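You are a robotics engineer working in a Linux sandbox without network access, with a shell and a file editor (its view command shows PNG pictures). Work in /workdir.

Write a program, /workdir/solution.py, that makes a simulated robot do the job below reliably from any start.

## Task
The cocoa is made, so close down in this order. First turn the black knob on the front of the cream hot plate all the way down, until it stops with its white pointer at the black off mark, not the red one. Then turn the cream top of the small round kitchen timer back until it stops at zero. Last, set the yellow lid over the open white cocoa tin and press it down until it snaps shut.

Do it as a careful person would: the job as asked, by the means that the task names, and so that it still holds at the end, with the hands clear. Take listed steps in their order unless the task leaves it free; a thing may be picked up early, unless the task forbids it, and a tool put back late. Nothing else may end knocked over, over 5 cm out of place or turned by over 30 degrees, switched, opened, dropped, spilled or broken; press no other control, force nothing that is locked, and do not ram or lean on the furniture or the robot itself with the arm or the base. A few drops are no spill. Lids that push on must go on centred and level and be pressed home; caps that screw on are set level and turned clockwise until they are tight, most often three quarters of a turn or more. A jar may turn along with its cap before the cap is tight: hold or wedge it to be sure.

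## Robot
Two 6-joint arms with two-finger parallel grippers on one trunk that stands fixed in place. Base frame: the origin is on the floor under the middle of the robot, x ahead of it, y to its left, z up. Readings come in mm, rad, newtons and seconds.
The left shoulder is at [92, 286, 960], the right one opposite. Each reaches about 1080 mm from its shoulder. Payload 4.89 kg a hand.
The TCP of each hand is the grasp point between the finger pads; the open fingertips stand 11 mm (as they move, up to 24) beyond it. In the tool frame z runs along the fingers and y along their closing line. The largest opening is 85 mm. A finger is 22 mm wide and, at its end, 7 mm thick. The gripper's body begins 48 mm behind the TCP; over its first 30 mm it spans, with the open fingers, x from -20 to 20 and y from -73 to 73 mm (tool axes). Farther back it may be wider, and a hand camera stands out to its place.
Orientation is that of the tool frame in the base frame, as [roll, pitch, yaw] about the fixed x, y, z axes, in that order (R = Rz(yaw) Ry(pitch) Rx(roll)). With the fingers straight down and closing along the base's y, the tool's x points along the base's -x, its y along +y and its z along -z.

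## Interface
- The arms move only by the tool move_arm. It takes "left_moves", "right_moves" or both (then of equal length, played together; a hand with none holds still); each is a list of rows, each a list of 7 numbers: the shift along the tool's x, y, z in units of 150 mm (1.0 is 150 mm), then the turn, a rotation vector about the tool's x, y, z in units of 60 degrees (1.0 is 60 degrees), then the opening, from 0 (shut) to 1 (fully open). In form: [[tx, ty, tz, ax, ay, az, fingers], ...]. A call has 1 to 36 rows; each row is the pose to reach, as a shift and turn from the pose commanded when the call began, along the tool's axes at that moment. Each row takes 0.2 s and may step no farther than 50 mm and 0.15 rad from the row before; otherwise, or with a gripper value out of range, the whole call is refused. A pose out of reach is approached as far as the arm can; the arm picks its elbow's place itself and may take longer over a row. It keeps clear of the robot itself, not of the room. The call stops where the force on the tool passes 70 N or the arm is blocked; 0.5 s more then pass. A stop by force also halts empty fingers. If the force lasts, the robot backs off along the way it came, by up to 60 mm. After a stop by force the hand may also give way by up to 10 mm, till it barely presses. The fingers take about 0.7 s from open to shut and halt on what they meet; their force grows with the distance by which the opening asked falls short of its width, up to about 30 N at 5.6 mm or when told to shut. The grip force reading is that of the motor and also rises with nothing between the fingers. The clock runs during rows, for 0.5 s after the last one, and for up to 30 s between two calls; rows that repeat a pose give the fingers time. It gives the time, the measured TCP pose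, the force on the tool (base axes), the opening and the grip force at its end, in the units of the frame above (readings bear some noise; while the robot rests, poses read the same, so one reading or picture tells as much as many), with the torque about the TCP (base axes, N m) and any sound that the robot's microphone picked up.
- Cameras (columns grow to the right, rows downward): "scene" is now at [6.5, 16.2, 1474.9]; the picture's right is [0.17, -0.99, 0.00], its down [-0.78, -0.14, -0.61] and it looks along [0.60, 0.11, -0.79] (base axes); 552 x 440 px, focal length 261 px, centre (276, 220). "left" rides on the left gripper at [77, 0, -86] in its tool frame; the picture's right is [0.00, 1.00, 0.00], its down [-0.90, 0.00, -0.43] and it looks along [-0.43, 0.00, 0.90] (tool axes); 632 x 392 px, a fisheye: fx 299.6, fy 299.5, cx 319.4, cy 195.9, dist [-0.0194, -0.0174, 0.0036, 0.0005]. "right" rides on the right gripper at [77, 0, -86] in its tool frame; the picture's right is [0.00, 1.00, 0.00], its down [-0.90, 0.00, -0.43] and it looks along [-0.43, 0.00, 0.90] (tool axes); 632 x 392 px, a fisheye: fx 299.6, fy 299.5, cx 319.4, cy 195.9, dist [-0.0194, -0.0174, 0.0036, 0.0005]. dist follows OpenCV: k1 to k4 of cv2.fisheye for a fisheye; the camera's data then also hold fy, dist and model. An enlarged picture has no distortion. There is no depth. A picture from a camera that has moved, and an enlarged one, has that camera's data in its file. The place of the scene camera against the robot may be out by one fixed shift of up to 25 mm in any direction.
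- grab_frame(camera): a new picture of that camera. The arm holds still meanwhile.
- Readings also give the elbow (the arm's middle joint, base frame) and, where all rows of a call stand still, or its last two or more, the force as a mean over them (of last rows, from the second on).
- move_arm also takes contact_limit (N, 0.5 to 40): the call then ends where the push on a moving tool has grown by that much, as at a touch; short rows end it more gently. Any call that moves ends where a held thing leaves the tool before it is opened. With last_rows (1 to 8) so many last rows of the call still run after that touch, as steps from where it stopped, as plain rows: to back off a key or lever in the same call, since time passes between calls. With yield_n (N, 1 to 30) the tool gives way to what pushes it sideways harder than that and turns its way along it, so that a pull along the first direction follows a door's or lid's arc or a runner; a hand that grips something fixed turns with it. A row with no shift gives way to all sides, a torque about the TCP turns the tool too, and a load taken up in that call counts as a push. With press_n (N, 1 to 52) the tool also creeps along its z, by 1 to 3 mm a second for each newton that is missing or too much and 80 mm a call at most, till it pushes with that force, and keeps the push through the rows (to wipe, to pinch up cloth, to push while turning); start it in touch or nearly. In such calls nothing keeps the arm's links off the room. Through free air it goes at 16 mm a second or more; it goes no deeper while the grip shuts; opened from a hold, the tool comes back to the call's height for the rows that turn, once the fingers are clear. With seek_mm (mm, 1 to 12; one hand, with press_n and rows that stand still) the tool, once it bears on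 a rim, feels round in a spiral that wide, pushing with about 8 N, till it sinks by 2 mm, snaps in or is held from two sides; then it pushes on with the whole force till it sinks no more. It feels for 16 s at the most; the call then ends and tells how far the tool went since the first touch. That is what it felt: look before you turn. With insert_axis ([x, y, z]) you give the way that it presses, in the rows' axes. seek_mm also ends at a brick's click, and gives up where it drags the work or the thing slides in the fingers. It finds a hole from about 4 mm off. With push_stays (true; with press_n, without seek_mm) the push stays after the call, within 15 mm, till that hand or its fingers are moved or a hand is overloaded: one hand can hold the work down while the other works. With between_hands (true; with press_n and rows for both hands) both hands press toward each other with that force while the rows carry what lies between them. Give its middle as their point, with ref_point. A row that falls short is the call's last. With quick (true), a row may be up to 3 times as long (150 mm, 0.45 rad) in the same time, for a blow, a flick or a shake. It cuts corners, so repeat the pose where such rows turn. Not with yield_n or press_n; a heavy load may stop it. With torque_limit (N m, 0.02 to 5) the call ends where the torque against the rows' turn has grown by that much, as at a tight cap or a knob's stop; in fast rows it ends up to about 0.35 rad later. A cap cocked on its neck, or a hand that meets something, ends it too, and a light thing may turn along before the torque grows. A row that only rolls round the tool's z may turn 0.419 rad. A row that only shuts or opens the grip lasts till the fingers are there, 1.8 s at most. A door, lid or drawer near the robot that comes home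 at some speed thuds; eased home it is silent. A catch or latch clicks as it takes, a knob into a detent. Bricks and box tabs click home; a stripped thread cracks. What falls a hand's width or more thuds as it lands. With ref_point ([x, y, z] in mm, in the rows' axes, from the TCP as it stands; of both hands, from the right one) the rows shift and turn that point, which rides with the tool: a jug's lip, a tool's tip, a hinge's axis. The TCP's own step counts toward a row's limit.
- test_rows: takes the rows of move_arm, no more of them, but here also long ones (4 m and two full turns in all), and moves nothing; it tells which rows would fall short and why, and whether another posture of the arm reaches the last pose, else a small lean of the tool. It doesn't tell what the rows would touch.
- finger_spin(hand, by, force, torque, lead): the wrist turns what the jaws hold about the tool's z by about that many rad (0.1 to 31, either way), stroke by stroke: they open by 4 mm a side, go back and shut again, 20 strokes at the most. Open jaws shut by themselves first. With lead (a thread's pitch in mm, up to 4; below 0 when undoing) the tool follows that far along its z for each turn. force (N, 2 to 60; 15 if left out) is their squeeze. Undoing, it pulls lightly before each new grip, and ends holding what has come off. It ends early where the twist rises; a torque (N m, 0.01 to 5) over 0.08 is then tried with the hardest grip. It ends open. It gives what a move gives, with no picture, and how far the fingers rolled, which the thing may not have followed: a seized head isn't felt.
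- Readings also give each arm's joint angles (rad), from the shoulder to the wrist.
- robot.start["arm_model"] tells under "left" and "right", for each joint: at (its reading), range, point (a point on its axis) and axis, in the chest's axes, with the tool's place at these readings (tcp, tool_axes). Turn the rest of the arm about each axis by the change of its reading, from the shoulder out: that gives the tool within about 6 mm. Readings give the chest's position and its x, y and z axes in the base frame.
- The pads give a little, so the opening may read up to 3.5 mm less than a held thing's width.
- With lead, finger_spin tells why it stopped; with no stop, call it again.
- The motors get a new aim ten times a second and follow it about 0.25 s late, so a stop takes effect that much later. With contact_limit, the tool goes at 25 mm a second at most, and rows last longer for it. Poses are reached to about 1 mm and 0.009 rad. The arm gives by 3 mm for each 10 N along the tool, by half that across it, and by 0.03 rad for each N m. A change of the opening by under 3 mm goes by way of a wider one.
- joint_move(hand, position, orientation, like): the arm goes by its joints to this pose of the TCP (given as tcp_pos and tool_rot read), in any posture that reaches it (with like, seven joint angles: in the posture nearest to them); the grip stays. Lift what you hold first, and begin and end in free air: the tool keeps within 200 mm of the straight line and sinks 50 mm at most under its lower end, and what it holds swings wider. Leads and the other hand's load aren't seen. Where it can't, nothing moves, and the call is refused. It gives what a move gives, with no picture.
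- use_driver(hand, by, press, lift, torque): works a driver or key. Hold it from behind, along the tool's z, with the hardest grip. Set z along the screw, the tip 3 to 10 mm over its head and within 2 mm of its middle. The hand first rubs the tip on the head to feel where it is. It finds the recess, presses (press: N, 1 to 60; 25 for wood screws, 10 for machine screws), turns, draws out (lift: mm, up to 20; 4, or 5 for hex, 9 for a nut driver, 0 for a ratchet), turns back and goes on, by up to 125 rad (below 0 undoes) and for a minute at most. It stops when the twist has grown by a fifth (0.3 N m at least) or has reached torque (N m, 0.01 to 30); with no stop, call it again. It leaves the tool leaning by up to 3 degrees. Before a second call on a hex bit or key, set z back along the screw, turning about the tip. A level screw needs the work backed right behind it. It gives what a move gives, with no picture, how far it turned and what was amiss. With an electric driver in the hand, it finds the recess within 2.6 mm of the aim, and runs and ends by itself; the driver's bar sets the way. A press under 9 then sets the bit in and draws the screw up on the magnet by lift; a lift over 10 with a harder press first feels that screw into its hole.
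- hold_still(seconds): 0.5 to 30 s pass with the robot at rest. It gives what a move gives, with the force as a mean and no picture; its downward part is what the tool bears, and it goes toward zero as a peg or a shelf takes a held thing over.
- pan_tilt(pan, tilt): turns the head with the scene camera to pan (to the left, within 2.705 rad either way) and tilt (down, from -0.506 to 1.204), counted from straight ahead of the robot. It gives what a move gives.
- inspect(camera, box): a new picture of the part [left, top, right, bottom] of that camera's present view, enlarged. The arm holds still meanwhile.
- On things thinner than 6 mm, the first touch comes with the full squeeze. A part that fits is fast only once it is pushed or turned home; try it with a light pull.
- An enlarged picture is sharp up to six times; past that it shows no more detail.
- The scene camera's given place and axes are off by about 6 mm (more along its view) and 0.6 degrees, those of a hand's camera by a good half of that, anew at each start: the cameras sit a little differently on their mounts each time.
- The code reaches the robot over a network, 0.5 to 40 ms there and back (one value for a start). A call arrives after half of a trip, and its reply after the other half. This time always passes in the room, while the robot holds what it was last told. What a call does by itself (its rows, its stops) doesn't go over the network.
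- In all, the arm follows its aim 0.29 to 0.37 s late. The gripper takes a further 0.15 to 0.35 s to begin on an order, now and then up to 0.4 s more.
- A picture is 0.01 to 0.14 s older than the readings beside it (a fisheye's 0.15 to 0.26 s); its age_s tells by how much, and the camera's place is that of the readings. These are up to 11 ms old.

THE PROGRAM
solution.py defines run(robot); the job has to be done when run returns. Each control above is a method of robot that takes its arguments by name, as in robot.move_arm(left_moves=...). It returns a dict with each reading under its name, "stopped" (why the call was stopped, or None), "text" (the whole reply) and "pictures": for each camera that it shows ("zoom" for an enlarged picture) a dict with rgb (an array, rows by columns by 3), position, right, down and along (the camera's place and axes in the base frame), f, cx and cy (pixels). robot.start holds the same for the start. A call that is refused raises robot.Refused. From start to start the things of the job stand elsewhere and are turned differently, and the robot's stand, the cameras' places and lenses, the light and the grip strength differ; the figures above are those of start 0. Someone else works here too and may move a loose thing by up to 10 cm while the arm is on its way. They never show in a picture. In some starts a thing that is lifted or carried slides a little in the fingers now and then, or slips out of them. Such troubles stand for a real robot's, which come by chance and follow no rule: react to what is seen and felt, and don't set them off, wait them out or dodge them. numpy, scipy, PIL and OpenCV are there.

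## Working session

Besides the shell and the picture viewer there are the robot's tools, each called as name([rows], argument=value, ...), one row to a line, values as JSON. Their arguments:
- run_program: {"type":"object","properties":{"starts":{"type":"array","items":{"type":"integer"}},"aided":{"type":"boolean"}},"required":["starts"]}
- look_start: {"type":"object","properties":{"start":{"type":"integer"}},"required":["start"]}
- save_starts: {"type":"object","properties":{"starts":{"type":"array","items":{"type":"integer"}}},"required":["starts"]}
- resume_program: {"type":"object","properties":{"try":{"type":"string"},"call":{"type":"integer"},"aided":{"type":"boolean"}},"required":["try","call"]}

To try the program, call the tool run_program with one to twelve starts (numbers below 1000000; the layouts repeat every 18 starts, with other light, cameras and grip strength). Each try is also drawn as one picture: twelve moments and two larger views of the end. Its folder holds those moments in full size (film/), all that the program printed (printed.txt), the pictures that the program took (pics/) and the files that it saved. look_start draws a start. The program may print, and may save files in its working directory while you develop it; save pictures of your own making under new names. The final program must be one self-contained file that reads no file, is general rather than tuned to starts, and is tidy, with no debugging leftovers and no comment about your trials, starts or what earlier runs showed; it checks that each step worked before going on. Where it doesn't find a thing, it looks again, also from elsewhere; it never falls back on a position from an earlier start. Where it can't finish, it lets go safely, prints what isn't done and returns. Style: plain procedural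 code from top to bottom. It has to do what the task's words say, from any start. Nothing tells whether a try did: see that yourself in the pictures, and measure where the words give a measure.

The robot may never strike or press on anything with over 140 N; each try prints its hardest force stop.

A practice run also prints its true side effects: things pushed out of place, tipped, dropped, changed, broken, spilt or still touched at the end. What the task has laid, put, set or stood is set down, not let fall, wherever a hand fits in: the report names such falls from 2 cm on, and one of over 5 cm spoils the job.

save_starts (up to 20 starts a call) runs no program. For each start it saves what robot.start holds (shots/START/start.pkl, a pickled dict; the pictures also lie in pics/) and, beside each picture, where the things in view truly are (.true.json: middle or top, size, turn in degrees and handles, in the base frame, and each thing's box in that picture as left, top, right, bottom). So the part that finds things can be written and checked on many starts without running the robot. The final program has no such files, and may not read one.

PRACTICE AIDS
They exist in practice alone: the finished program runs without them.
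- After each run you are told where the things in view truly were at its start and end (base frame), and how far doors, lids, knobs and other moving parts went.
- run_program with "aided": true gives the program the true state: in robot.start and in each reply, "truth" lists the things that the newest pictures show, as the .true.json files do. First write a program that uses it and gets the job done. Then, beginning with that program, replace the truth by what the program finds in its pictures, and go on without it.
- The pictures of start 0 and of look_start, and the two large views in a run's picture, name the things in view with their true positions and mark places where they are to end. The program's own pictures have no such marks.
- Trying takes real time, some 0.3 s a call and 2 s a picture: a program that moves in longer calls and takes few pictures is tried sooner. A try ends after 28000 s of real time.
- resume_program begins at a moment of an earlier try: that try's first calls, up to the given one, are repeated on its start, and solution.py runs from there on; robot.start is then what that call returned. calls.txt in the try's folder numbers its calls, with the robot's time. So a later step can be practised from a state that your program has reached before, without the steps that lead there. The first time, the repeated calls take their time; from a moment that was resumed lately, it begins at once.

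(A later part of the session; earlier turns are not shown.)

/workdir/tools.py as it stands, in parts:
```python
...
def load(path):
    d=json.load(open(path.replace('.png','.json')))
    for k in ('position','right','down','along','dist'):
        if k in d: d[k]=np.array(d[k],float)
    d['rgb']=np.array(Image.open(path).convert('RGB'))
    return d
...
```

```bash
cd /workdir && ls && ls runs && cat aided2.py && cat tools.py lib0.py mont.py
```

```text
aided1.py
aided2.py
kin.py
lib0.py
mont.py
pics
runs
shots
solution.py
start0
tmp
tools.py
002_start1
003_start0
004_start0
005_start0
006_start1
007_start1
008_start1
009_start1
010_start1
011_start11
011_start15
011_start3
012_start3
013_start1
014_start3
015_start3
016_start20
016_start22
016_start23
016_start24
016_start25
016_start26
016_start27
016_start28
016_start30
016_start31
016_start32
016_start34
import numpy as np, cv2, pickle
from scipy.spatial.transform import Rotation as Rot
from PIL import Image

def pose(r, hand):
    return np.array(r[hand+'_tcp_pos'],float), Rot.from_euler('xyz', r[hand+'_tool_rot']).as_matrix()

def down(yaw=0.0):
    return Rot.from_euler('z', yaw).as_matrix() @ np.diag([-1.,1,-1])

def project(pic, P):
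    d = np.atleast_2d(P) - pic['position']
    x, y, z = d@pic['right'], d@pic['down'], d@pic['along']
    if pic.get('model')=='fisheye':
        r=np.hypot(x,y); t=np.arctan2(r,z); k=pic['dist']
        td=t*(1+k[0]*t**2+k[1]*t**4+k[2]*t**6+k[3]*t**8)
        s=td/np.maximum(r,1e-9)
        return np.stack([pic['cx']+pic['f']*x*s, pic['cy']+pic['fy']*y*s],-1)
    return np.stack([pic['cx']+pic['f']*x/z, pic['cy']+pic['f']*y/z],-1)

class S: last=None
def go(robot, hand, p, R, g, step=40., astep=0.13, **kw):
    p0,R0 = pose(S.last, hand)
    d = R0.T@(np.array(p,float)-p0); w = Rot.from_matrix(R0.T@R).as_rotvec()
    n = max(1,int(np.ceil(max(np.linalg.norm(d)/step, np.linalg.norm(w)/astep))))
    if n>36:
        go(robot,hand,p0+R0@d/2,R0@Rot.from_rotvec(w/2).as_matrix(),g,step,astep,**kw)
        return go(robot,hand,p,R,g,step,astep,**kw)
    rows=[[*(d*i/n/150),*(w*i/n/(np.pi/3)),g] for i in range(1,n+1)]
    S.last = robot.move_arm(**{hand+'_moves':[[float(v) for v in r] for r in rows]}, **kw)
    return S.last
def zoom(robot, cam, pic, P, half):
    u,v = project(pic,P)[0]
    H,W = pic['rgb'].shape[:2]
    b=[int(max(0,u-half)),int(max(0,v-half)),int(min(W,u+half)),int(min(H,v+half))]
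    return robot.inspect(camera=cam, box=b)
def brief(r,hand):
    return {k.replace(hand+'_',''):r[k] for k in r if k.startswith(hand) and 'elbow' not in k}, r['stopped']
np.set_printoptions(precision=2,suppress=True,linewidth=200)
def show(tag,r,h):
    extra=[l for l in r['text'].split('\n') if not l.startswith(('left','right','chest','head','time'))]
    print(tag,r['time_s'],r[h+'_tcp_pos'],r[h+'_tool_rot'],'F',r[h+'_contact_force'],'M',r[h+'_moment'],'w',r[h+'_width'],r[h+'_grip_force'],extra, [k for k in r if not k.startswith(('left','right','chest','head','time','text','stopped','pictures','truth'))] or '')
def tr(r,name):
    return [t for t in r['truth'] if t['name']==name]
def path(robot,hand,poses,g,**kw):
    p0,R0=pose(S.last,hand)
    rows=[[*(R0.T@(p-p0)/150).tolist(),*(Rot.from_matrix(R0.T@R).as_rotvec()/(np.pi/3)).tolist(),g] for p,R in poses]
    S.last=robot.move_arm(**{hand+'_moves':rows},**kw); return S.last
LOG=[]; TRUE={}
def note(tag,r):
    for t in r['truth']: TRUE[t['name']]=t
    pic=list(r['pictures'].values())[0]
    LOG.append(dict(tag=tag,pic=pic,truth=r['truth'],read={k:v for k,v in S.last.items() if k.startswith(('left','right'))}))
    return pic
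def C(n): return np.array(TRUE[n]['centre'])
def mv(robot,h,p,R,g,fine=False,**kw):
    for i in range(3 if fine else 1):
        r=go(robot,h,p,R,g,**kw)
        if r['stopped']: print('STOP',h,np.round(p),r[h+'_tcp_pos'],r['stopped'][:150]); break
        if np.linalg.norm(pose(r,h)[0]-p)<0.7: break
    if r.get('heard'): print('heard',r['heard'],r['time_s'])
    return r
def look(robot,h,tag):
    S.last=robot.hold_still(seconds=0.5)
    return note(tag,robot.grab_frame(camera=h))
def grip(robot,h,g,**kw):
    S.last=robot.move_arm(**{h+'_moves':[[0,0,0,0,0,0,g]]},**kw); return S.last
def run(robot):
    try: work(robot)
    finally: pickle.dump(LOG,open('log.pkl','wb'))
def work(robot):
    S.last=robot.start
    for t in robot.start['truth']: TRUE[t['name']]=t
    mv(robot,'left',[480,520,1100],down(),1); mv(robot,'right',[480,-520,1100],down(),1)
    S.last=robot.pan_tilt(pan=0.08,tilt=0.85)
    sc=note('scene',robot.grab_frame(camera='scene'))
    for tag,P,w in (('wideR',[560,-130,760],0.42),('wideL',[520,330,760],0.42),('wideF',[1000,-100,760],0.3)):
        note(tag,zoom(robot,'scene',sc,P,w*sc['f']))
    # knob
    h='right'
    def P(ph,back=0,th=35):
        K=C('hot plate dial')
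        Rx=Rot.from_euler('x',np.radians(ph)).as_matrix()
        R=Rx@Rot.from_euler('y',-np.radians(th)).as_matrix()@down()
        tip=K+Rx@np.array([0,0,-6.])
        return tip-R[:,2]*(22+back),R
    mv(robot,h,*P(0,330),1)
    mv(robot,h,*P(0,170),1); look(robot,h,'knobA')
    mv(robot,h,*P(20,80),1); look(robot,h,'knobB')
    mv(robot,h,*P(-12,80),1); pic=look(robot,h,'knobC'); note('knobZ',zoom(robot,h,pic,C('hot plate dial'),70))
    mv(robot,h,*P(-12,40),.5,fine=True)
    mv(robot,h,*P(-12,0),.5,step=5,contact_limit=6); look(robot,h,'knobIn')
    for s in range(4):
        r=grip(robot,h,0.28); K=C('hot plate dial')
        p0,R0=pose(S.last,h); ax=R0.T@np.array([1,0,0.]); ref=R0.T@(K-p0)
        A=28
        rows=[[0,0,0,*[float(v) for v in ax*np.radians(min(2*i,A))/(np.pi/3)],0.28] for i in range(1,18)]
        S.last=r=robot.move_arm(right_moves=rows,ref_point=[float(v) for v in ref]); print('knob',r['right_moment'][0],end=' ')
        grip(robot,h,0.45)
        if s<3: mv(robot,h,*P(-12,0),.45,fine=True,astep=0.08)
    mv(robot,h,*P(16,80),.45); mv(robot,h,*P(0,80),1); pic=look(robot,h,'knobD'); note('knobZ2',zoom(robot,h,pic,C('hot plate dial'),70))
    mv(robot,h,*P(0,250),1)
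    # timer
    T=C('dial')
    mv(robot,h,[T[0],T[1],1000],down(0.9),1)
    for tag,yaw in (('timA',0.9),('timB',-0.9)):
        for i in range(3):
            T=C('dial'); mv(robot,h,[T[0],T[1],900],down(yaw),1); look(robot,h,tag)
            if np.linalg.norm(T-C('dial'))<4: break
            print('timer moved',T,C('dial'),S.last['time_s'])
    T=C('dial'); mv(robot,h,[T[0],T[1],835],down(-0.9),1,fine=True); look(robot,h,'timC')
    if np.linalg.norm(T-C('dial'))>4: print('timer moved late',T,C('dial'))
    T=C('dial'); mv(robot,h,[T[0],T[1],835],down(-0.9),1,fine=True)
    mv(robot,h,[T[0],T[1],797],down(-0.9),1,step=5,contact_limit=6)
    r=grip(robot,h,0); y0=TRUE['kitchen timer']['yaw']
    S.last=r=robot.move_arm(right_moves=[[0,0,0,0,0,0,0.]]*6,press_n=18); a=pose(r,h)
    S.last=r=robot.move_arm(right_moves=[[0,0,0,0,0,-3/60*i,0.] for i in range(1,37)],press_n=18,torque_limit=0.1)
    b=pose(r,h); look(robot,h,'timIn')
    print('timer',r['right_width'],r['right_grip_force'],'turned',np.degrees(Rot.from_matrix(a[1].T@b[1]).magnitude()).round(1),(b[0]-a[0]).round(1),(r['stopped'] or '')[:20],TRUE['dial']['now'],TRUE['kitchen timer']['yaw']-y0,r.get('heard'))
    S.last=robot.move_arm(right_moves=[[0,0,0,0,0,-1/60*i,0.] for i in range(1,6)],press_n=18)
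    grip(robot,h,1); p,R=pose(S.last,h); mv(robot,h,[p[0],p[1],900],R,1); look(robot,h,'timD')
    mv(robot,h,[p[0],p[1],1000],R,1); mv(robot,h,[480,-520,1100],down(),1)
    # tin, lid
    h='left'
    for tag,yaw in (('tinA',0.5),('tinB',-1.1)):
        for i in range(3):
            T=C('cocoa tin'); mv(robot,h,[T[0],T[1],960],down(yaw),1); look(robot,h,tag)
            if np.linalg.norm(T-C('cocoa tin'))<4: break
            print('tin moved',T,C('cocoa tin'),S.last['time_s'])
    d=C('lid')-C('cocoa tin'); yaw=0.
    if np.hypot(*d[:2])<170:
        yaw=np.arctan2(-d[1],-d[0]); yaw=(yaw+0.8+np.pi)%(2*np.pi)-np.pi-0.8; yaw=np.clip(yaw,-0.8-2.6,-0.8+2.6)
    s=1 if yaw>-0.8 else -1
    for tag,y in (('lidA',yaw-s*3),('lidB',yaw-s*1.5),('lidC',yaw)):
        for i in range(3):
            T=C('lid'); mv(robot,h,[T[0],T[1],905],down(y),1); look(robot,h,tag)
            if np.linalg.norm(T-C('lid'))<4: break
            print('lid moved',T,C('lid'),S.last['time_s'])
    for attempt in range(3):
        L=C('lid'); mv(robot,h,[L[0],L[1],785],down(yaw),1,fine=True); look(robot,h,'lidD')
        if np.linalg.norm(L-C('lid'))>4: print('lid moved late',L,C('lid'))
        L=C('lid')
        for k in range(4):
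            y=yaw+np.radians(10)*k
            mv(robot,h,[L[0],L[1],775],down(y),1,fine=True)
            r=go(robot,h,[L[0],L[1],755],down(y),1,step=1.5,contact_limit=4)
            if not r['stopped']: break
        r=grip(robot,h,0); print('lid grip',k,r['left_tcp_pos'],r['left_width'],r['left_grip_force'])
        def state(tag):
            look(robot,h,tag); p,R=pose(S.last,h); print(tag,(R.T@(C('lid')-p)).round(0),TRUE['lid']['tilt'],S.last['left_width'],end='; ')
        R=down(y)
        mv(robot,h,[L[0],L[1],940],R,0,step=25); state('held1')
        if S.last['left_width']>70:
            T=C('cocoa tin'); mv(robot,h,[T[0],T[1],960]-R[:,0]*55,R,0,step=25); state('held2')
        if S.last['left_width']>70: break
        print('LOST',TRUE['lid']); grip(robot,h,1); L=C('lid'); mv(robot,h,[L[0],L[1],940],down(yaw),1); look(robot,h,'lost'); print(TRUE['lid'])
    if np.linalg.norm(T-C('cocoa tin'))>4: print('tin moved late',T,C('cocoa tin'))
    T=C('cocoa tin'); off=C('lid')-pose(S.last,h)[0]
    mv(robot,h,np.array([T[0],T[1],895])-off,R,0,fine=True,step=25); state('held3')
    if np.linalg.norm(T-C('cocoa tin'))>4: print('tin moved very late',T,C('cocoa tin'))
    T=C('cocoa tin'); u=R[:,1]; inhand=R.T@off+[0,39,9]
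    def H(o,depth,a):
        Q=R@Rot.from_euler('x',np.radians(a)).as_matrix()
        return np.array([T[0],T[1],866-depth])+u*(39+o)-Q@inhand,Q
    mv(robot,h,*H(4,-5,9),0,fine=True)
    K=[(4,-5,9),(4,4,9),(-3.5,4,9),(-6,7,0),(-6,10,0)]; N=[6,8,14,4]
    r=path(robot,h,[H(*(np.array(a)+(np.array(b)-a)*i/n)) for a,b,n in zip(K,K[1:],N) for i in range(1,n+1)],0,contact_limit=4); print('hook',(r['stopped'] or '')[:60]); state('set')
    S.last=r=robot.move_arm(left_moves=[[0,0,0,0,0,0,0.]]*8,press_n=15); print('press',r['left_tcp_pos'],r['left_contact_force'],r.get('heard'))
    grip(robot,h,1); p,R=pose(S.last,h); mv(robot,h,p+[0,0,30],R,1,step=5); mv(robot,h,p+[0,0,90],R,1); look(robot,h,'done'); print(C('lid'),C('cocoa tin'),TRUE['lid']['tilt'])
import json, numpy as np, cv2
from PIL import Image
def load(path):
    d=json.load(open(path.replace('.png','.json')))
    for k in ('position','right','down','along','dist'):
        if k in d: d[k]=np.array(d[k],float)
    d['rgb']=np.array(Image.open(path).convert('RGB'))
    return d
def rays(pic, uv):
    uv=np.atleast_2d(np.array(uv,float))
    x=(uv[:,0]-pic['cx'])/pic['f']; y=(uv[:,1]-pic['cy'])/pic.get('fy',pic['f'])
    if pic.get('model')=='fisheye':
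        td=np.hypot(x,y); t=td.copy(); k=pic['dist']
        for _ in range(10): t=td/(1+k[0]*t**2+k[1]*t**4+k[2]*t**6+k[3]*t**8)
        s=np.sin(t)/np.maximum(td,1e-9); x,y,z=x*s,y*s,np.cos(t)
    else: z=np.ones_like(x)
    d=x[:,None]*pic['right']+y[:,None]*pic['down']+z[:,None]*pic['along']
    return d/np.linalg.norm(d,axis=1)[:,None]
def onz(pic,uv,z):
    d=rays(pic,uv); return pic['position']+d*((z-pic['position'][2])/d[:,2])[:,None]
import numpy as np, cv2, pickle
from scipy.spatial.transform import Rotation as Rot
from PIL import Image

def pose(r, hand):
    return np.array(r[hand+'_tcp_pos'],float), Rot.from_euler('xyz', r[hand+'_tool_rot']).as_matrix()

def down(yaw=0.0):
    return Rot.from_euler('z', yaw).as_matrix() @ np.diag([-1.,1,-1])

def project(pic, P):
    d = np.atleast_2d(P) - pic['position']
    x, y, z = d@pic['right'], d@pic['down'], d@pic['along']
    if pic.get('model')=='fisheye':
        r=np.hypot(x,y); t=np.arctan2(r,z); k=pic['dist']
        td=t*(1+k[0]*t**2+k[1]*t**4+k[2]*t**6+k[3]*t**8)
        s=td/np.maximum(r,1e-9)
        return np.stack([pic['cx']+pic['f']*x*s, pic['cy']+pic['fy']*y*s],-1)
    return np.stack([pic['cx']+pic['f']*x/z, pic['cy']+pic['f']*y/z],-1)

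class S: last=None
def go(robot, hand, p, R, g, step=40., astep=0.13, **kw):
    p0,R0 = pose(S.last, hand)
    d = R0.T@(np.array(p,float)-p0); w = Rot.from_matrix(R0.T@R).as_rotvec()
    n = max(1,int(np.ceil(max(np.linalg.norm(d)/step, np.linalg.norm(w)/astep))))
    if n>36:
        go(robot,hand,p0+R0@d/2,R0@Rot.from_rotvec(w/2).as_matrix(),g,step,astep,**kw)
        return go(robot,hand,p,R,g,step,astep,**kw)
    rows=[[*(d*i/n/150),*(w*i/n/(np.pi/3)),g] for i in range(1,n+1)]
    S.last = robot.move_arm(**{hand+'_moves':[[float(v) for v in r] for r in rows]}, **kw)
    return S.last
def zoom(robot, cam, pic, P, half):
    u,v = project(pic,P)[0]
    H,W = pic['rgb'].shape[:2]
    b=[int(max(0,u-half)),int(max(0,v-half)),int(min(W,u+half)),int(min(H,v+half))]
    return robot.inspect(camera=cam, box=b)
def brief(r,hand):
    return {k.replace(hand+'_',''):r[k] for k in r if k.startswith(hand) and 'elbow' not in k}, r['stopped']
np.set_printoptions(precision=2,suppress=True,linewidth=200)
def show(tag,r,h):
    extra=[l for l in r['text'].split('\n') if not l.startswith(('left','right','chest','head','time'))]
    print(tag,r['time_s'],r[h+'_tcp_pos'],r[h+'_tool_rot'],'F',r[h+'_contact_force'],'M',r[h+'_moment'],'w',r[h+'_width'],r[h+'_grip_force'],extra, [k for k in r if not k.startswith(('left','right','chest','head','time','text','stopped','pictures','truth'))] or '')
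def tr(r,name):
    return [t for t in r['truth'] if t['name']==name]
def path(robot,hand,poses,g,**kw):
    p0,R0=pose(S.last,hand)
    rows=[[*(R0.T@(p-p0)/150).tolist(),*(Rot.from_matrix(R0.T@R).as_rotvec()/(np.pi/3)).tolist(),g] for p,R in poses]
    S.last=robot.move_arm(**{hand+'_moves':rows},**kw); return S.last
import sys
from PIL import Image, ImageDraw
out=sys.argv[1]; cols=int(sys.argv[2]); w=int(sys.argv[3]); fs=sys.argv[4:]
ims=[Image.open(f).convert('RGB') for f in fs]
ims=[i.resize((w,int(i.height*w/i.width)),Image.LANCZOS) for i in ims]
h=max(i.height for i in ims); rows=(len(ims)+cols-1)//cols
W=Image.new('RGB',(w*cols,h*rows))
for k,(i,f) in enumerate(zip(ims,fs)):
    ImageDraw.Draw(i).text((3,3),'/'.join(f.split('/')[-3:]).replace('/pics',''),fill=(255,0,255))
    W.paste(i,((k%cols)*w,(k//cols)*h))
W.save(out)
```

```bash
cd /workdir && ls runs/016_start20 runs/016_start20/pics | head -50; nproc; free -g; python -c "
import pickle,glob
L=pickle.load(open('runs/016_start20/log.pkl','rb'))
for e in L: print(e['tag'],e['pic']['rgb'].shape,{k:v for k,v in e['pic'].items() if k in('f','cx','cy','age_s')},[t['name'] for t in e['truth']])
for t in L[0]['truth']: print(t)
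"
```

```text
runs/016_start20:
calls.txt
film
film.png
log.pkl
pics
printed.txt
solution.py

runs/016_start20/pics:
000_left.json
000_left.png
000_right.json
000_right.png
000_scene.json
000_scene.png
005_scene.json
005_scene.png
006_zoom.json
006_zoom.png
007_zoom.json
007_zoom.png
008_zoom.json
008_zoom.png
013_right.json
013_right.png
016_right.json
016_right.png
020_right.json
020_right.png
021_zoom.json
021_zoom.png
028_right.json
028_right.png
058_right.json
058_right.png
059_zoom.json
059_zoom.png
065_right.json
065_right.png
069_right.json
069_right.png
073_right.json
073_right.png
085_right.json
085_right.png
091_right.json
091_right.png
097_left.json
097_left.png
2
               total        used        free      shared  buff/cache   available
Mem:               3           0           3           0           0           3
Swap:              0           0           0
scene (440, 552, 3) {'f': 269.9, 'cx': 276.0, 'cy': 220.0, 'age_s': 0.039} ['hot plate dial', 'dial', 'cocoa tin', 'kitchen timer']
wideR (440, 552, 3) {'f': 523.2, 'cx': 171.3, 'cy': 176.4, 'age_s': 0.046} ['hot plate dial', 'dial', 'cocoa tin', 'kitchen timer']
wideL (440, 552, 3) {'f': 525.5, 'cx': 442.5, 'cy': 175.2, 'age_s': 0.029} ['hot plate dial', 'dial', 'cocoa tin', 'kitchen timer']
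wideF (440, 552, 3) {'f': 733.2, 'cx': 161.9, 'cy': 380.2, 'age_s': 0.046} ['hot plate dial', 'dial', 'cocoa tin', 'kitchen timer']
knobA (392, 632, 3) {'f': 299.6, 'cx': 319.4, 'cy': 195.9, 'age_s': 0.184} ['hot plate dial', 'dial', 'cocoa tin', 'trivet', 'steel milk jug', 'frother whisk', 'frother switch', 'electric hot plate', 'battery milk frother', 'teaspoon', 'espresso cup', 'measuring jug', 'tall tumbler', 'steel measuring spoon', 'lid', 'electric hot plate cord']
knobB (392, 632, 3) {'f': 299.6, 'cx': 319.4, 'cy': 195.9, 'age_s': 0.175} ['hot plate dial', 'dial', 'cocoa tin', 'trivet', 'steel milk jug', 'electric hot plate', 'frother whisk', 'frother switch', 'espresso cup', 'battery milk frother', 'teaspoon', 'measuring jug', 'electric hot plate cord', 'tall tumbler', 'electric hot plate plug', 'steel measuring spoon']
knobC (392, 632, 3) {'f': 299.6, 'cx': 319.4, 'cy': 195.9, 'age_s': 0.196} ['hot plate dial', 'dial', 'cocoa tin', 'steel milk jug', 'trivet', 'electric hot plate', 'espresso cup', 'frother whisk', 'measuring jug', 'teaspoon', 'frother switch', 'battery milk frother', 'tall tumbler', 'electric hot plate cord', 'steel measuring spoon', 'electric hot plate plug']
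knobZ (632, 632, 3) {'f': 1289.2, 'cx': 322.6, 'cy': 371.5, 'age_s': 0.179} ['hot plate dial', 'dial', 'cocoa tin', 'steel milk jug', 'trivet', 'electric hot plate', 'espresso cup', 'frother whisk', 'measuring jug', 'teaspoon', 'frother switch', 'battery milk frother', 'tall tumbler', 'electric hot plate cord', 'steel measuring spoon', 'electric hot plate plug']
knobIn (392, 632, 3) {'f': 299.6, 'cx': 319.4, 'cy': 195.9, 'age_s': 0.176} ['hot plate dial', 'dial', 'cocoa tin', 'electric hot plate', 'trivet', 'steel milk jug', 'measuring jug', 'espresso cup', 'frother whisk', 'teaspoon', 'frother switch', 'electric hot plate cord', 'battery milk frother', 'tall tumbler', 'electric hot plate plug', 'milk bottle']
knobD (392, 632, 3) {'f': 299.6, 'cx': 319.4, 'cy': 195.9, 'age_s': 0.19} ['hot plate dial', 'dial', 'cocoa tin', 'trivet', 'steel milk jug', 'electric hot plate', 'frother whisk', 'espresso cup', 'frother switch', 'teaspoon', 'measuring jug', 'battery milk frother', 'tall tumbler', 'electric hot plate cord', 'steel measuring spoon', 'electric hot plate plug']
knobZ2 (632, 632, 3) {'f': 1291.6, 'cx': 322.6, 'cy': 361.9, 'age_s': 0.173} ['hot plate dial', 'dial', 'cocoa tin', 'trivet', 'steel milk jug', 'electric hot plate', 'frother whisk', 'espresso cup', 'frother switch', 'teaspoon', 'measuring jug', 'battery milk frother', 'tall tumbler', 'electric hot plate cord', 'steel measuring spoon', 'electric hot plate plug']
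timA (392, 632, 3) {'f': 299.6, 'cx': 319.4, 'cy': 195.9, 'age_s': 0.196} ['hot plate dial', 'dial', 'cocoa tin', 'kitchen timer', 'frother whisk', 'lid', 'frother switch', 'battery milk frother', 'trivet', 'teaspoon']
timB (392, 632, 3) {'f': 299.6, 'cx': 319.4, 'cy': 195.9, 'age_s': 0.185} ['hot plate dial', 'dial', 'cocoa tin', 'kitchen timer', 'frother whisk', 'lid', 'frother switch', 'battery milk frother', 'trivet', 'teaspoon']
timC (392, 632, 3) {'f': 299.6, 'cx': 319.4, 'cy': 195.9, 'age_s': 0.199} ['hot plate dial', 'dial', 'cocoa tin', 'kitchen timer', 'frother whisk', 'lid', 'frother switch', 'battery milk frother', 'trivet', 'teaspoon']
timIn (392, 632, 3) {'f': 299.6, 'cx': 319.4, 'cy': 195.9, 'age_s': 0.168} ['hot plate dial', 'dial', 'cocoa tin', 'kitchen timer', 'frother whisk', 'lid', 'frother switch', 'battery milk frother', 'trivet', 'teaspoon']
timD (392, 632, 3) {'f': 299.6, 'cx': 319.4, 'cy': 195.9, 'age_s': 0.176} ['hot plate dial', 'dial', 'cocoa tin', 'kitchen timer', 'frother whisk', 'lid', 'frother switch', 'battery milk frother', 'trivet', 'teaspoon']
tinA (392, 632, 3) {'f': 299.6, 'cx': 319.4, 'cy': 195.9, 'age_s': 0.208} ['hot plate dial', 'dial', 'cocoa tin', 'steel measuring spoon', 'lid', 'tall tumbler', 'teaspoon', 'espresso cup', 'battery milk frother', 'frother switch', 'kitchen timer', 'steel milk jug']
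tinB (392, 632, 3) {'f': 299.6, 'cx': 319.4, 'cy': 195.9, 'age_s': 0.197} ['hot plate dial', 'dial', 'cocoa tin', 'steel measuring spoon', 'lid', 'tall tumbler', 'teaspoon', 'espresso cup', 'battery milk frother', 'frother switch', 'kitchen timer', 'steel milk jug']
lidA (392, 632, 3) {'f': 299.6, 'cx': 319.4, 'cy': 195.9, 'age_s': 0.187} ['hot plate dial', 'dial', 'cocoa tin', 'lid', 'frother switch', 'battery milk frother', 'teaspoon', 'steel measuring spoon', 'frother whisk', 'kitchen timer', 'espresso cup', 'steel milk jug', 'tall tumbler', 'trivet']
lidB (392, 632, 3) {'f': 299.6, 'cx': 319.4, 'cy': 195.9, 'age_s': 0.209} ['hot plate dial', 'dial', 'cocoa tin', 'lid', 'frother switch', 'battery milk frother', 'teaspoon', 'steel measuring spoon', 'frother whisk', 'kitchen timer', 'espresso cup', 'steel milk jug', 'tall tumbler', 'trivet']
lidC (392, 632, 3) {'f': 299.6, 'cx': 319.4, 'cy': 195.9, 'age_s': 0.198} ['hot plate dial', 'dial', 'cocoa tin', 'lid', 'frother switch', 'battery milk frother', 'teaspoon', 'steel measuring spoon', 'frother whisk', 'kitchen timer', 'espresso cup', 'steel milk jug', 'tall tumbler', 'trivet']
lidD (392, 632, 3) {'f': 299.6, 'cx': 319.4, 'cy': 195.9, 'age_s': 0.184} ['hot plate dial', 'dial', 'cocoa tin', 'lid', 'battery milk frother', 'frother switch', 'teaspoon', 'steel measuring spoon', 'frother whisk', 'kitchen timer', 'espresso cup', 'steel milk jug', 'tall tumbler', 'trivet']
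held1 (392, 632, 3) {'f': 299.6, 'cx': 319.4, 'cy': 195.9, 'age_s': 0.183} ['hot plate dial', 'dial', 'cocoa tin', 'lid', 'frother switch', 'battery milk frother', 'teaspoon', 'steel measuring spoon', 'frother whisk', 'kitchen timer', 'espresso cup', 'steel milk jug', 'tall tumbler', 'trivet']
held2 (392, 632, 3) {'f': 299.6, 'cx': 319.4, 'cy': 195.9, 'age_s': 0.195} ['hot plate dial', 'dial', 'cocoa tin', 'lid', 'steel measuring spoon', 'tall tumbler', 'teaspoon', 'espresso cup', 'battery milk frother', 'frother switch', 'steel milk jug', 'moka pot lid', 'moka pot top', 'kitchen timer']
held3 (392, 632, 3) {'f': 299.6, 'cx': 319.4, 'cy': 195.9, 'age_s': 0.204} ['hot plate dial', 'dial', 'cocoa tin', 'lid', 'steel measuring spoon', 'teaspoon', 'tall tumbler', 'espresso cup', 'battery milk frother', 'frother switch', 'steel milk jug', 'kitchen timer']
set (392, 632, 3) {'f': 299.6, 'cx': 319.4, 'cy': 195.9, 'age_s': 0.183} ['hot plate dial', 'dial', 'cocoa tin', 'lid', 'steel measuring spoon', 'teaspoon', 'tall tumbler', 'espresso cup', 'battery milk frother', 'frother switch', 'steel milk jug', 'kitchen timer', 'frother whisk']
done (392, 632, 3) {'f': 299.6, 'cx': 319.4, 'cy': 195.9, 'age_s': 0.198} ['hot plate dial', 'dial', 'cocoa tin', 'lid', 'steel measuring spoon', 'tall tumbler', 'teaspoon', 'espresso cup', 'battery milk frother', 'frother switch', 'steel milk jug', 'kitchen timer']
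{'name': 'hot plate dial', 'centre': [1026.0, -160.0, 772.0], 'handles': [[1023.0, -160.0, 772.0]], 'moves': 'turns', 'axis': [-1.0, 0.0, 0.0], 'pivot': [1039.0, -160.0, 772.0], 'now': -70.0, 'shut_open': [-170.0, 0.0]}
{'name': 'dial', 'centre': [492.0, -247.0, 788.0], 'moves': 'turns', 'axis': [0.0, 0.0, -1.0], 'pivot': [492.0, -247.0, 779.0], 'now': 88.7, 'shut_open': [0.0, 355.0]}
{'name': 'cocoa tin', 'centre': [620.0, 239.0, 803.0], 'size': [78.0, 78.0, 126.0], 'yaw': -160.0, 'tilt': 0, 'foot_top_z': [740.0, 866.0]}
{'name': 'kitchen timer', 'centre': [492.0, -247.0, 757.0], 'size': [62.0, 62.0, 34.0], 'yaw': 25.0, 'tilt': 0, 'foot_top_z': [740.0, 774.0]}
```

```bash
cd /workdir && cat > data.py <<'E'
import pickle,glob,numpy as np
def logs():
    out={}
    for f in sorted(glob.glob('runs/011_*/log.pkl')+glob.glob('runs/016_*/log.pkl')):
        out[int(f.split('start')[1].split('/')[0])]=f
    return out
def get(f,tag):
    return [e for e in pickle.load(open(f,'rb')) if e['tag']==tag]
def T(e,n):
    x=[t for t in e['truth'] if t['name']==n]
    return x[0] if x else None
def sheet(ims,cols,out='tmp/m.png',w=None):
    import cv2
    if w: ims=[cv2.resize(i,(w,int(i.shape[0]*w/i.shape[1])),interpolation=cv2.INTER_AREA if w<i.shape[1] else cv2.INTER_CUBIC) for i in ims]
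    h=max(i.shape[0] for i in ims); w=max(i.shape[1] for i in ims)
    W=np.zeros((h*((len(ims)+cols-1)//cols),w*cols,3),np.uint8)
    for k,i in enumerate(ims): W[k//cols*h:k//cols*h+i.shape[0],k%cols*w:k%cols*w+i.shape[1]]=i
    cv2.imwrite(out,W[...,::-1])
E
python -c "
from data import *
L=logs(); print(L)
ims=[]
for s in (20,22,23):
    for t in ('wideL','wideF','wideR'): ims.append(get(L[s],t)[0]['pic']['rgb'])
sheet(ims,3)
"
```

```text
{11: 'runs/011_start11/log.pkl', 15: 'runs/011_start15/log.pkl', 3: 'runs/011_start3/log.pkl', 20: 'runs/016_start20/log.pkl', 22: 'runs/016_start22/log.pkl', 23: 'runs/016_start23/log.pkl', 24: 'runs/016_start24/log.pkl', 25: 'runs/016_start25/log.pkl', 26: 'runs/016_start26/log.pkl', 27: 'runs/016_start27/log.pkl', 28: 'runs/016_start28/log.pkl', 30: 'runs/016_start30/log.pkl', 31: 'runs/016_start31/log.pkl', 32: 'runs/016_start32/log.pkl', 34: 'runs/016_start34/log.pkl'}
```

View /workdir/tmp/m.png

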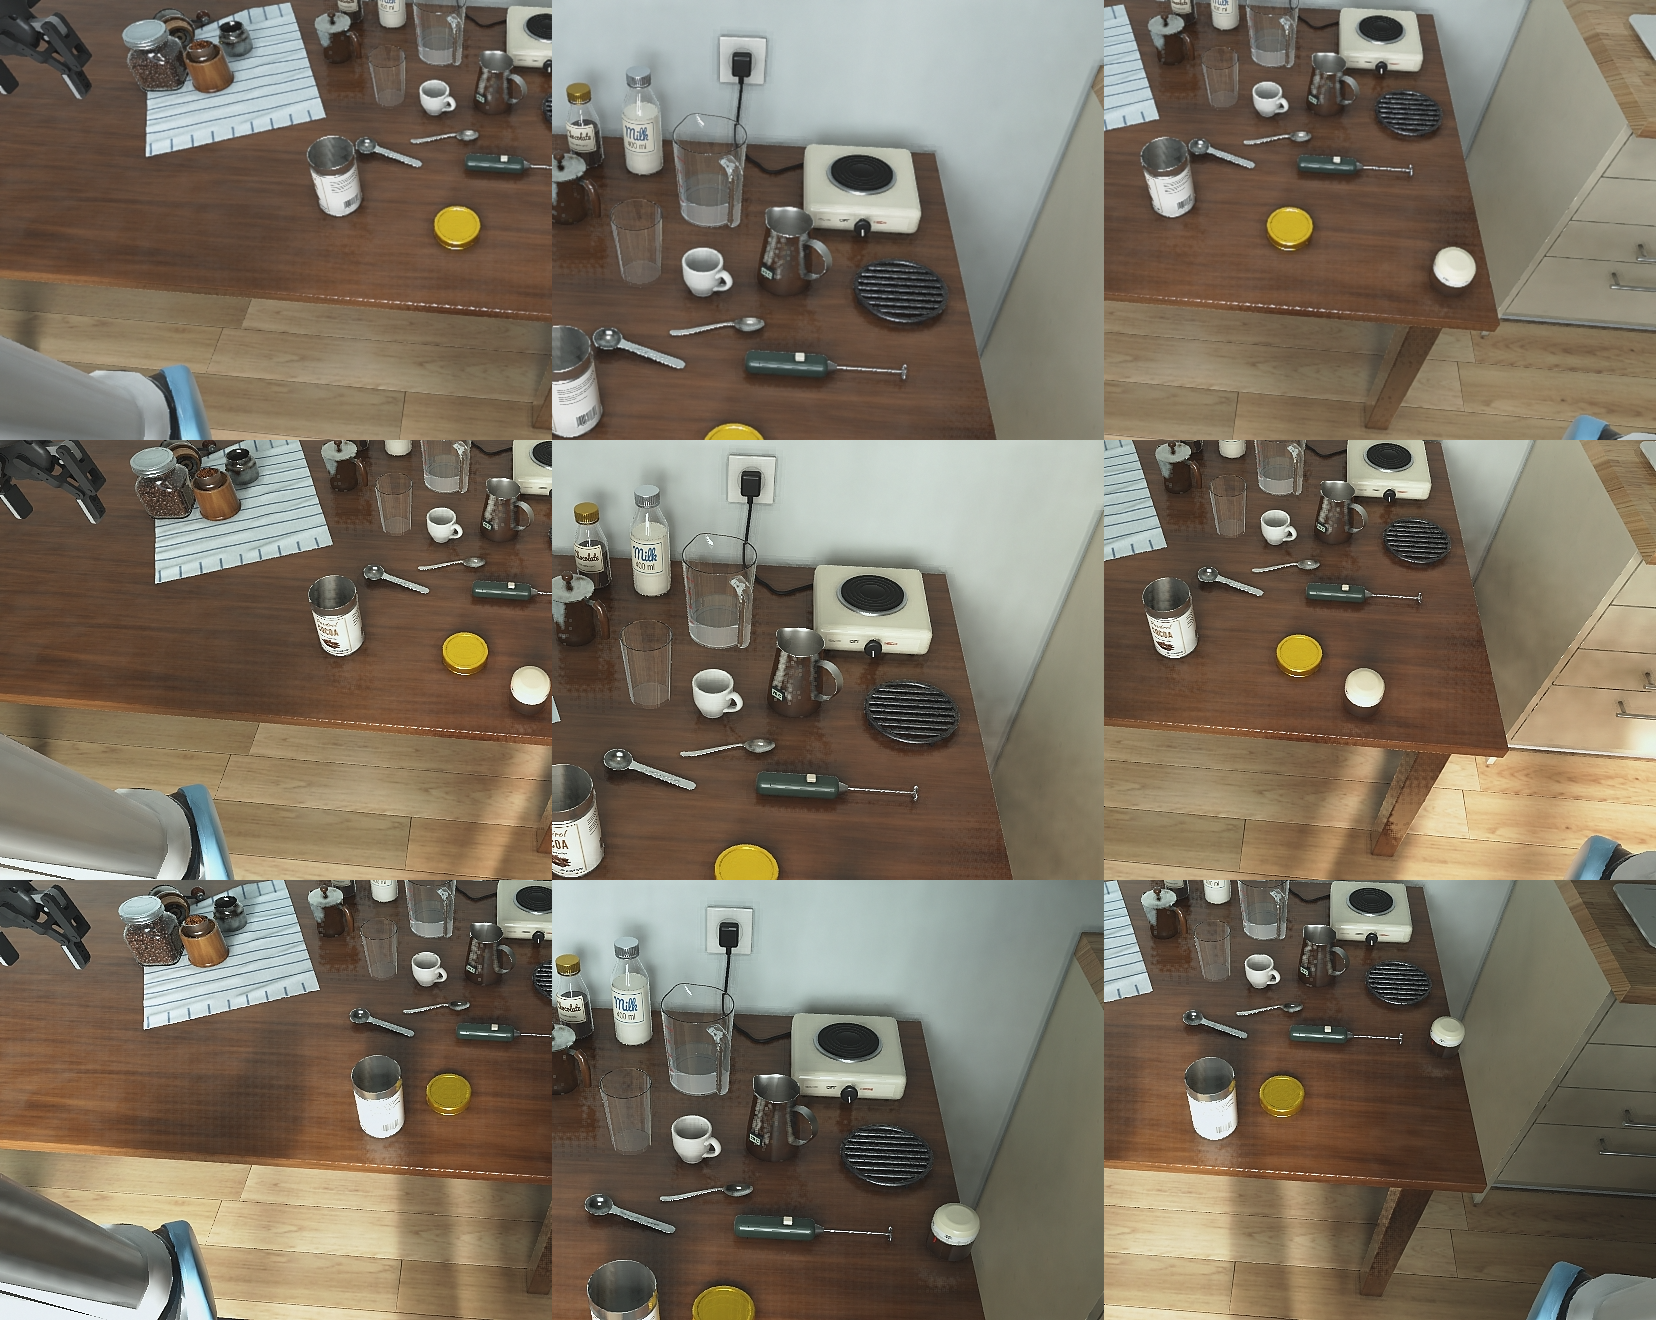

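```bash
cd /workdir && python -c "
from data import *
L=logs()
E=pickle.load(open(L[23],'rb'))
sheet([e['pic']['rgb'] for e in E if e['tag'] in ('knobA','knobB','knobC','knobIn','timA','timB','timC','timD','tinA','tinB','lidA','lidD','held1','held2','held3','set','done','timIn')],3,w=600)
"
```

```text
(no output)
```

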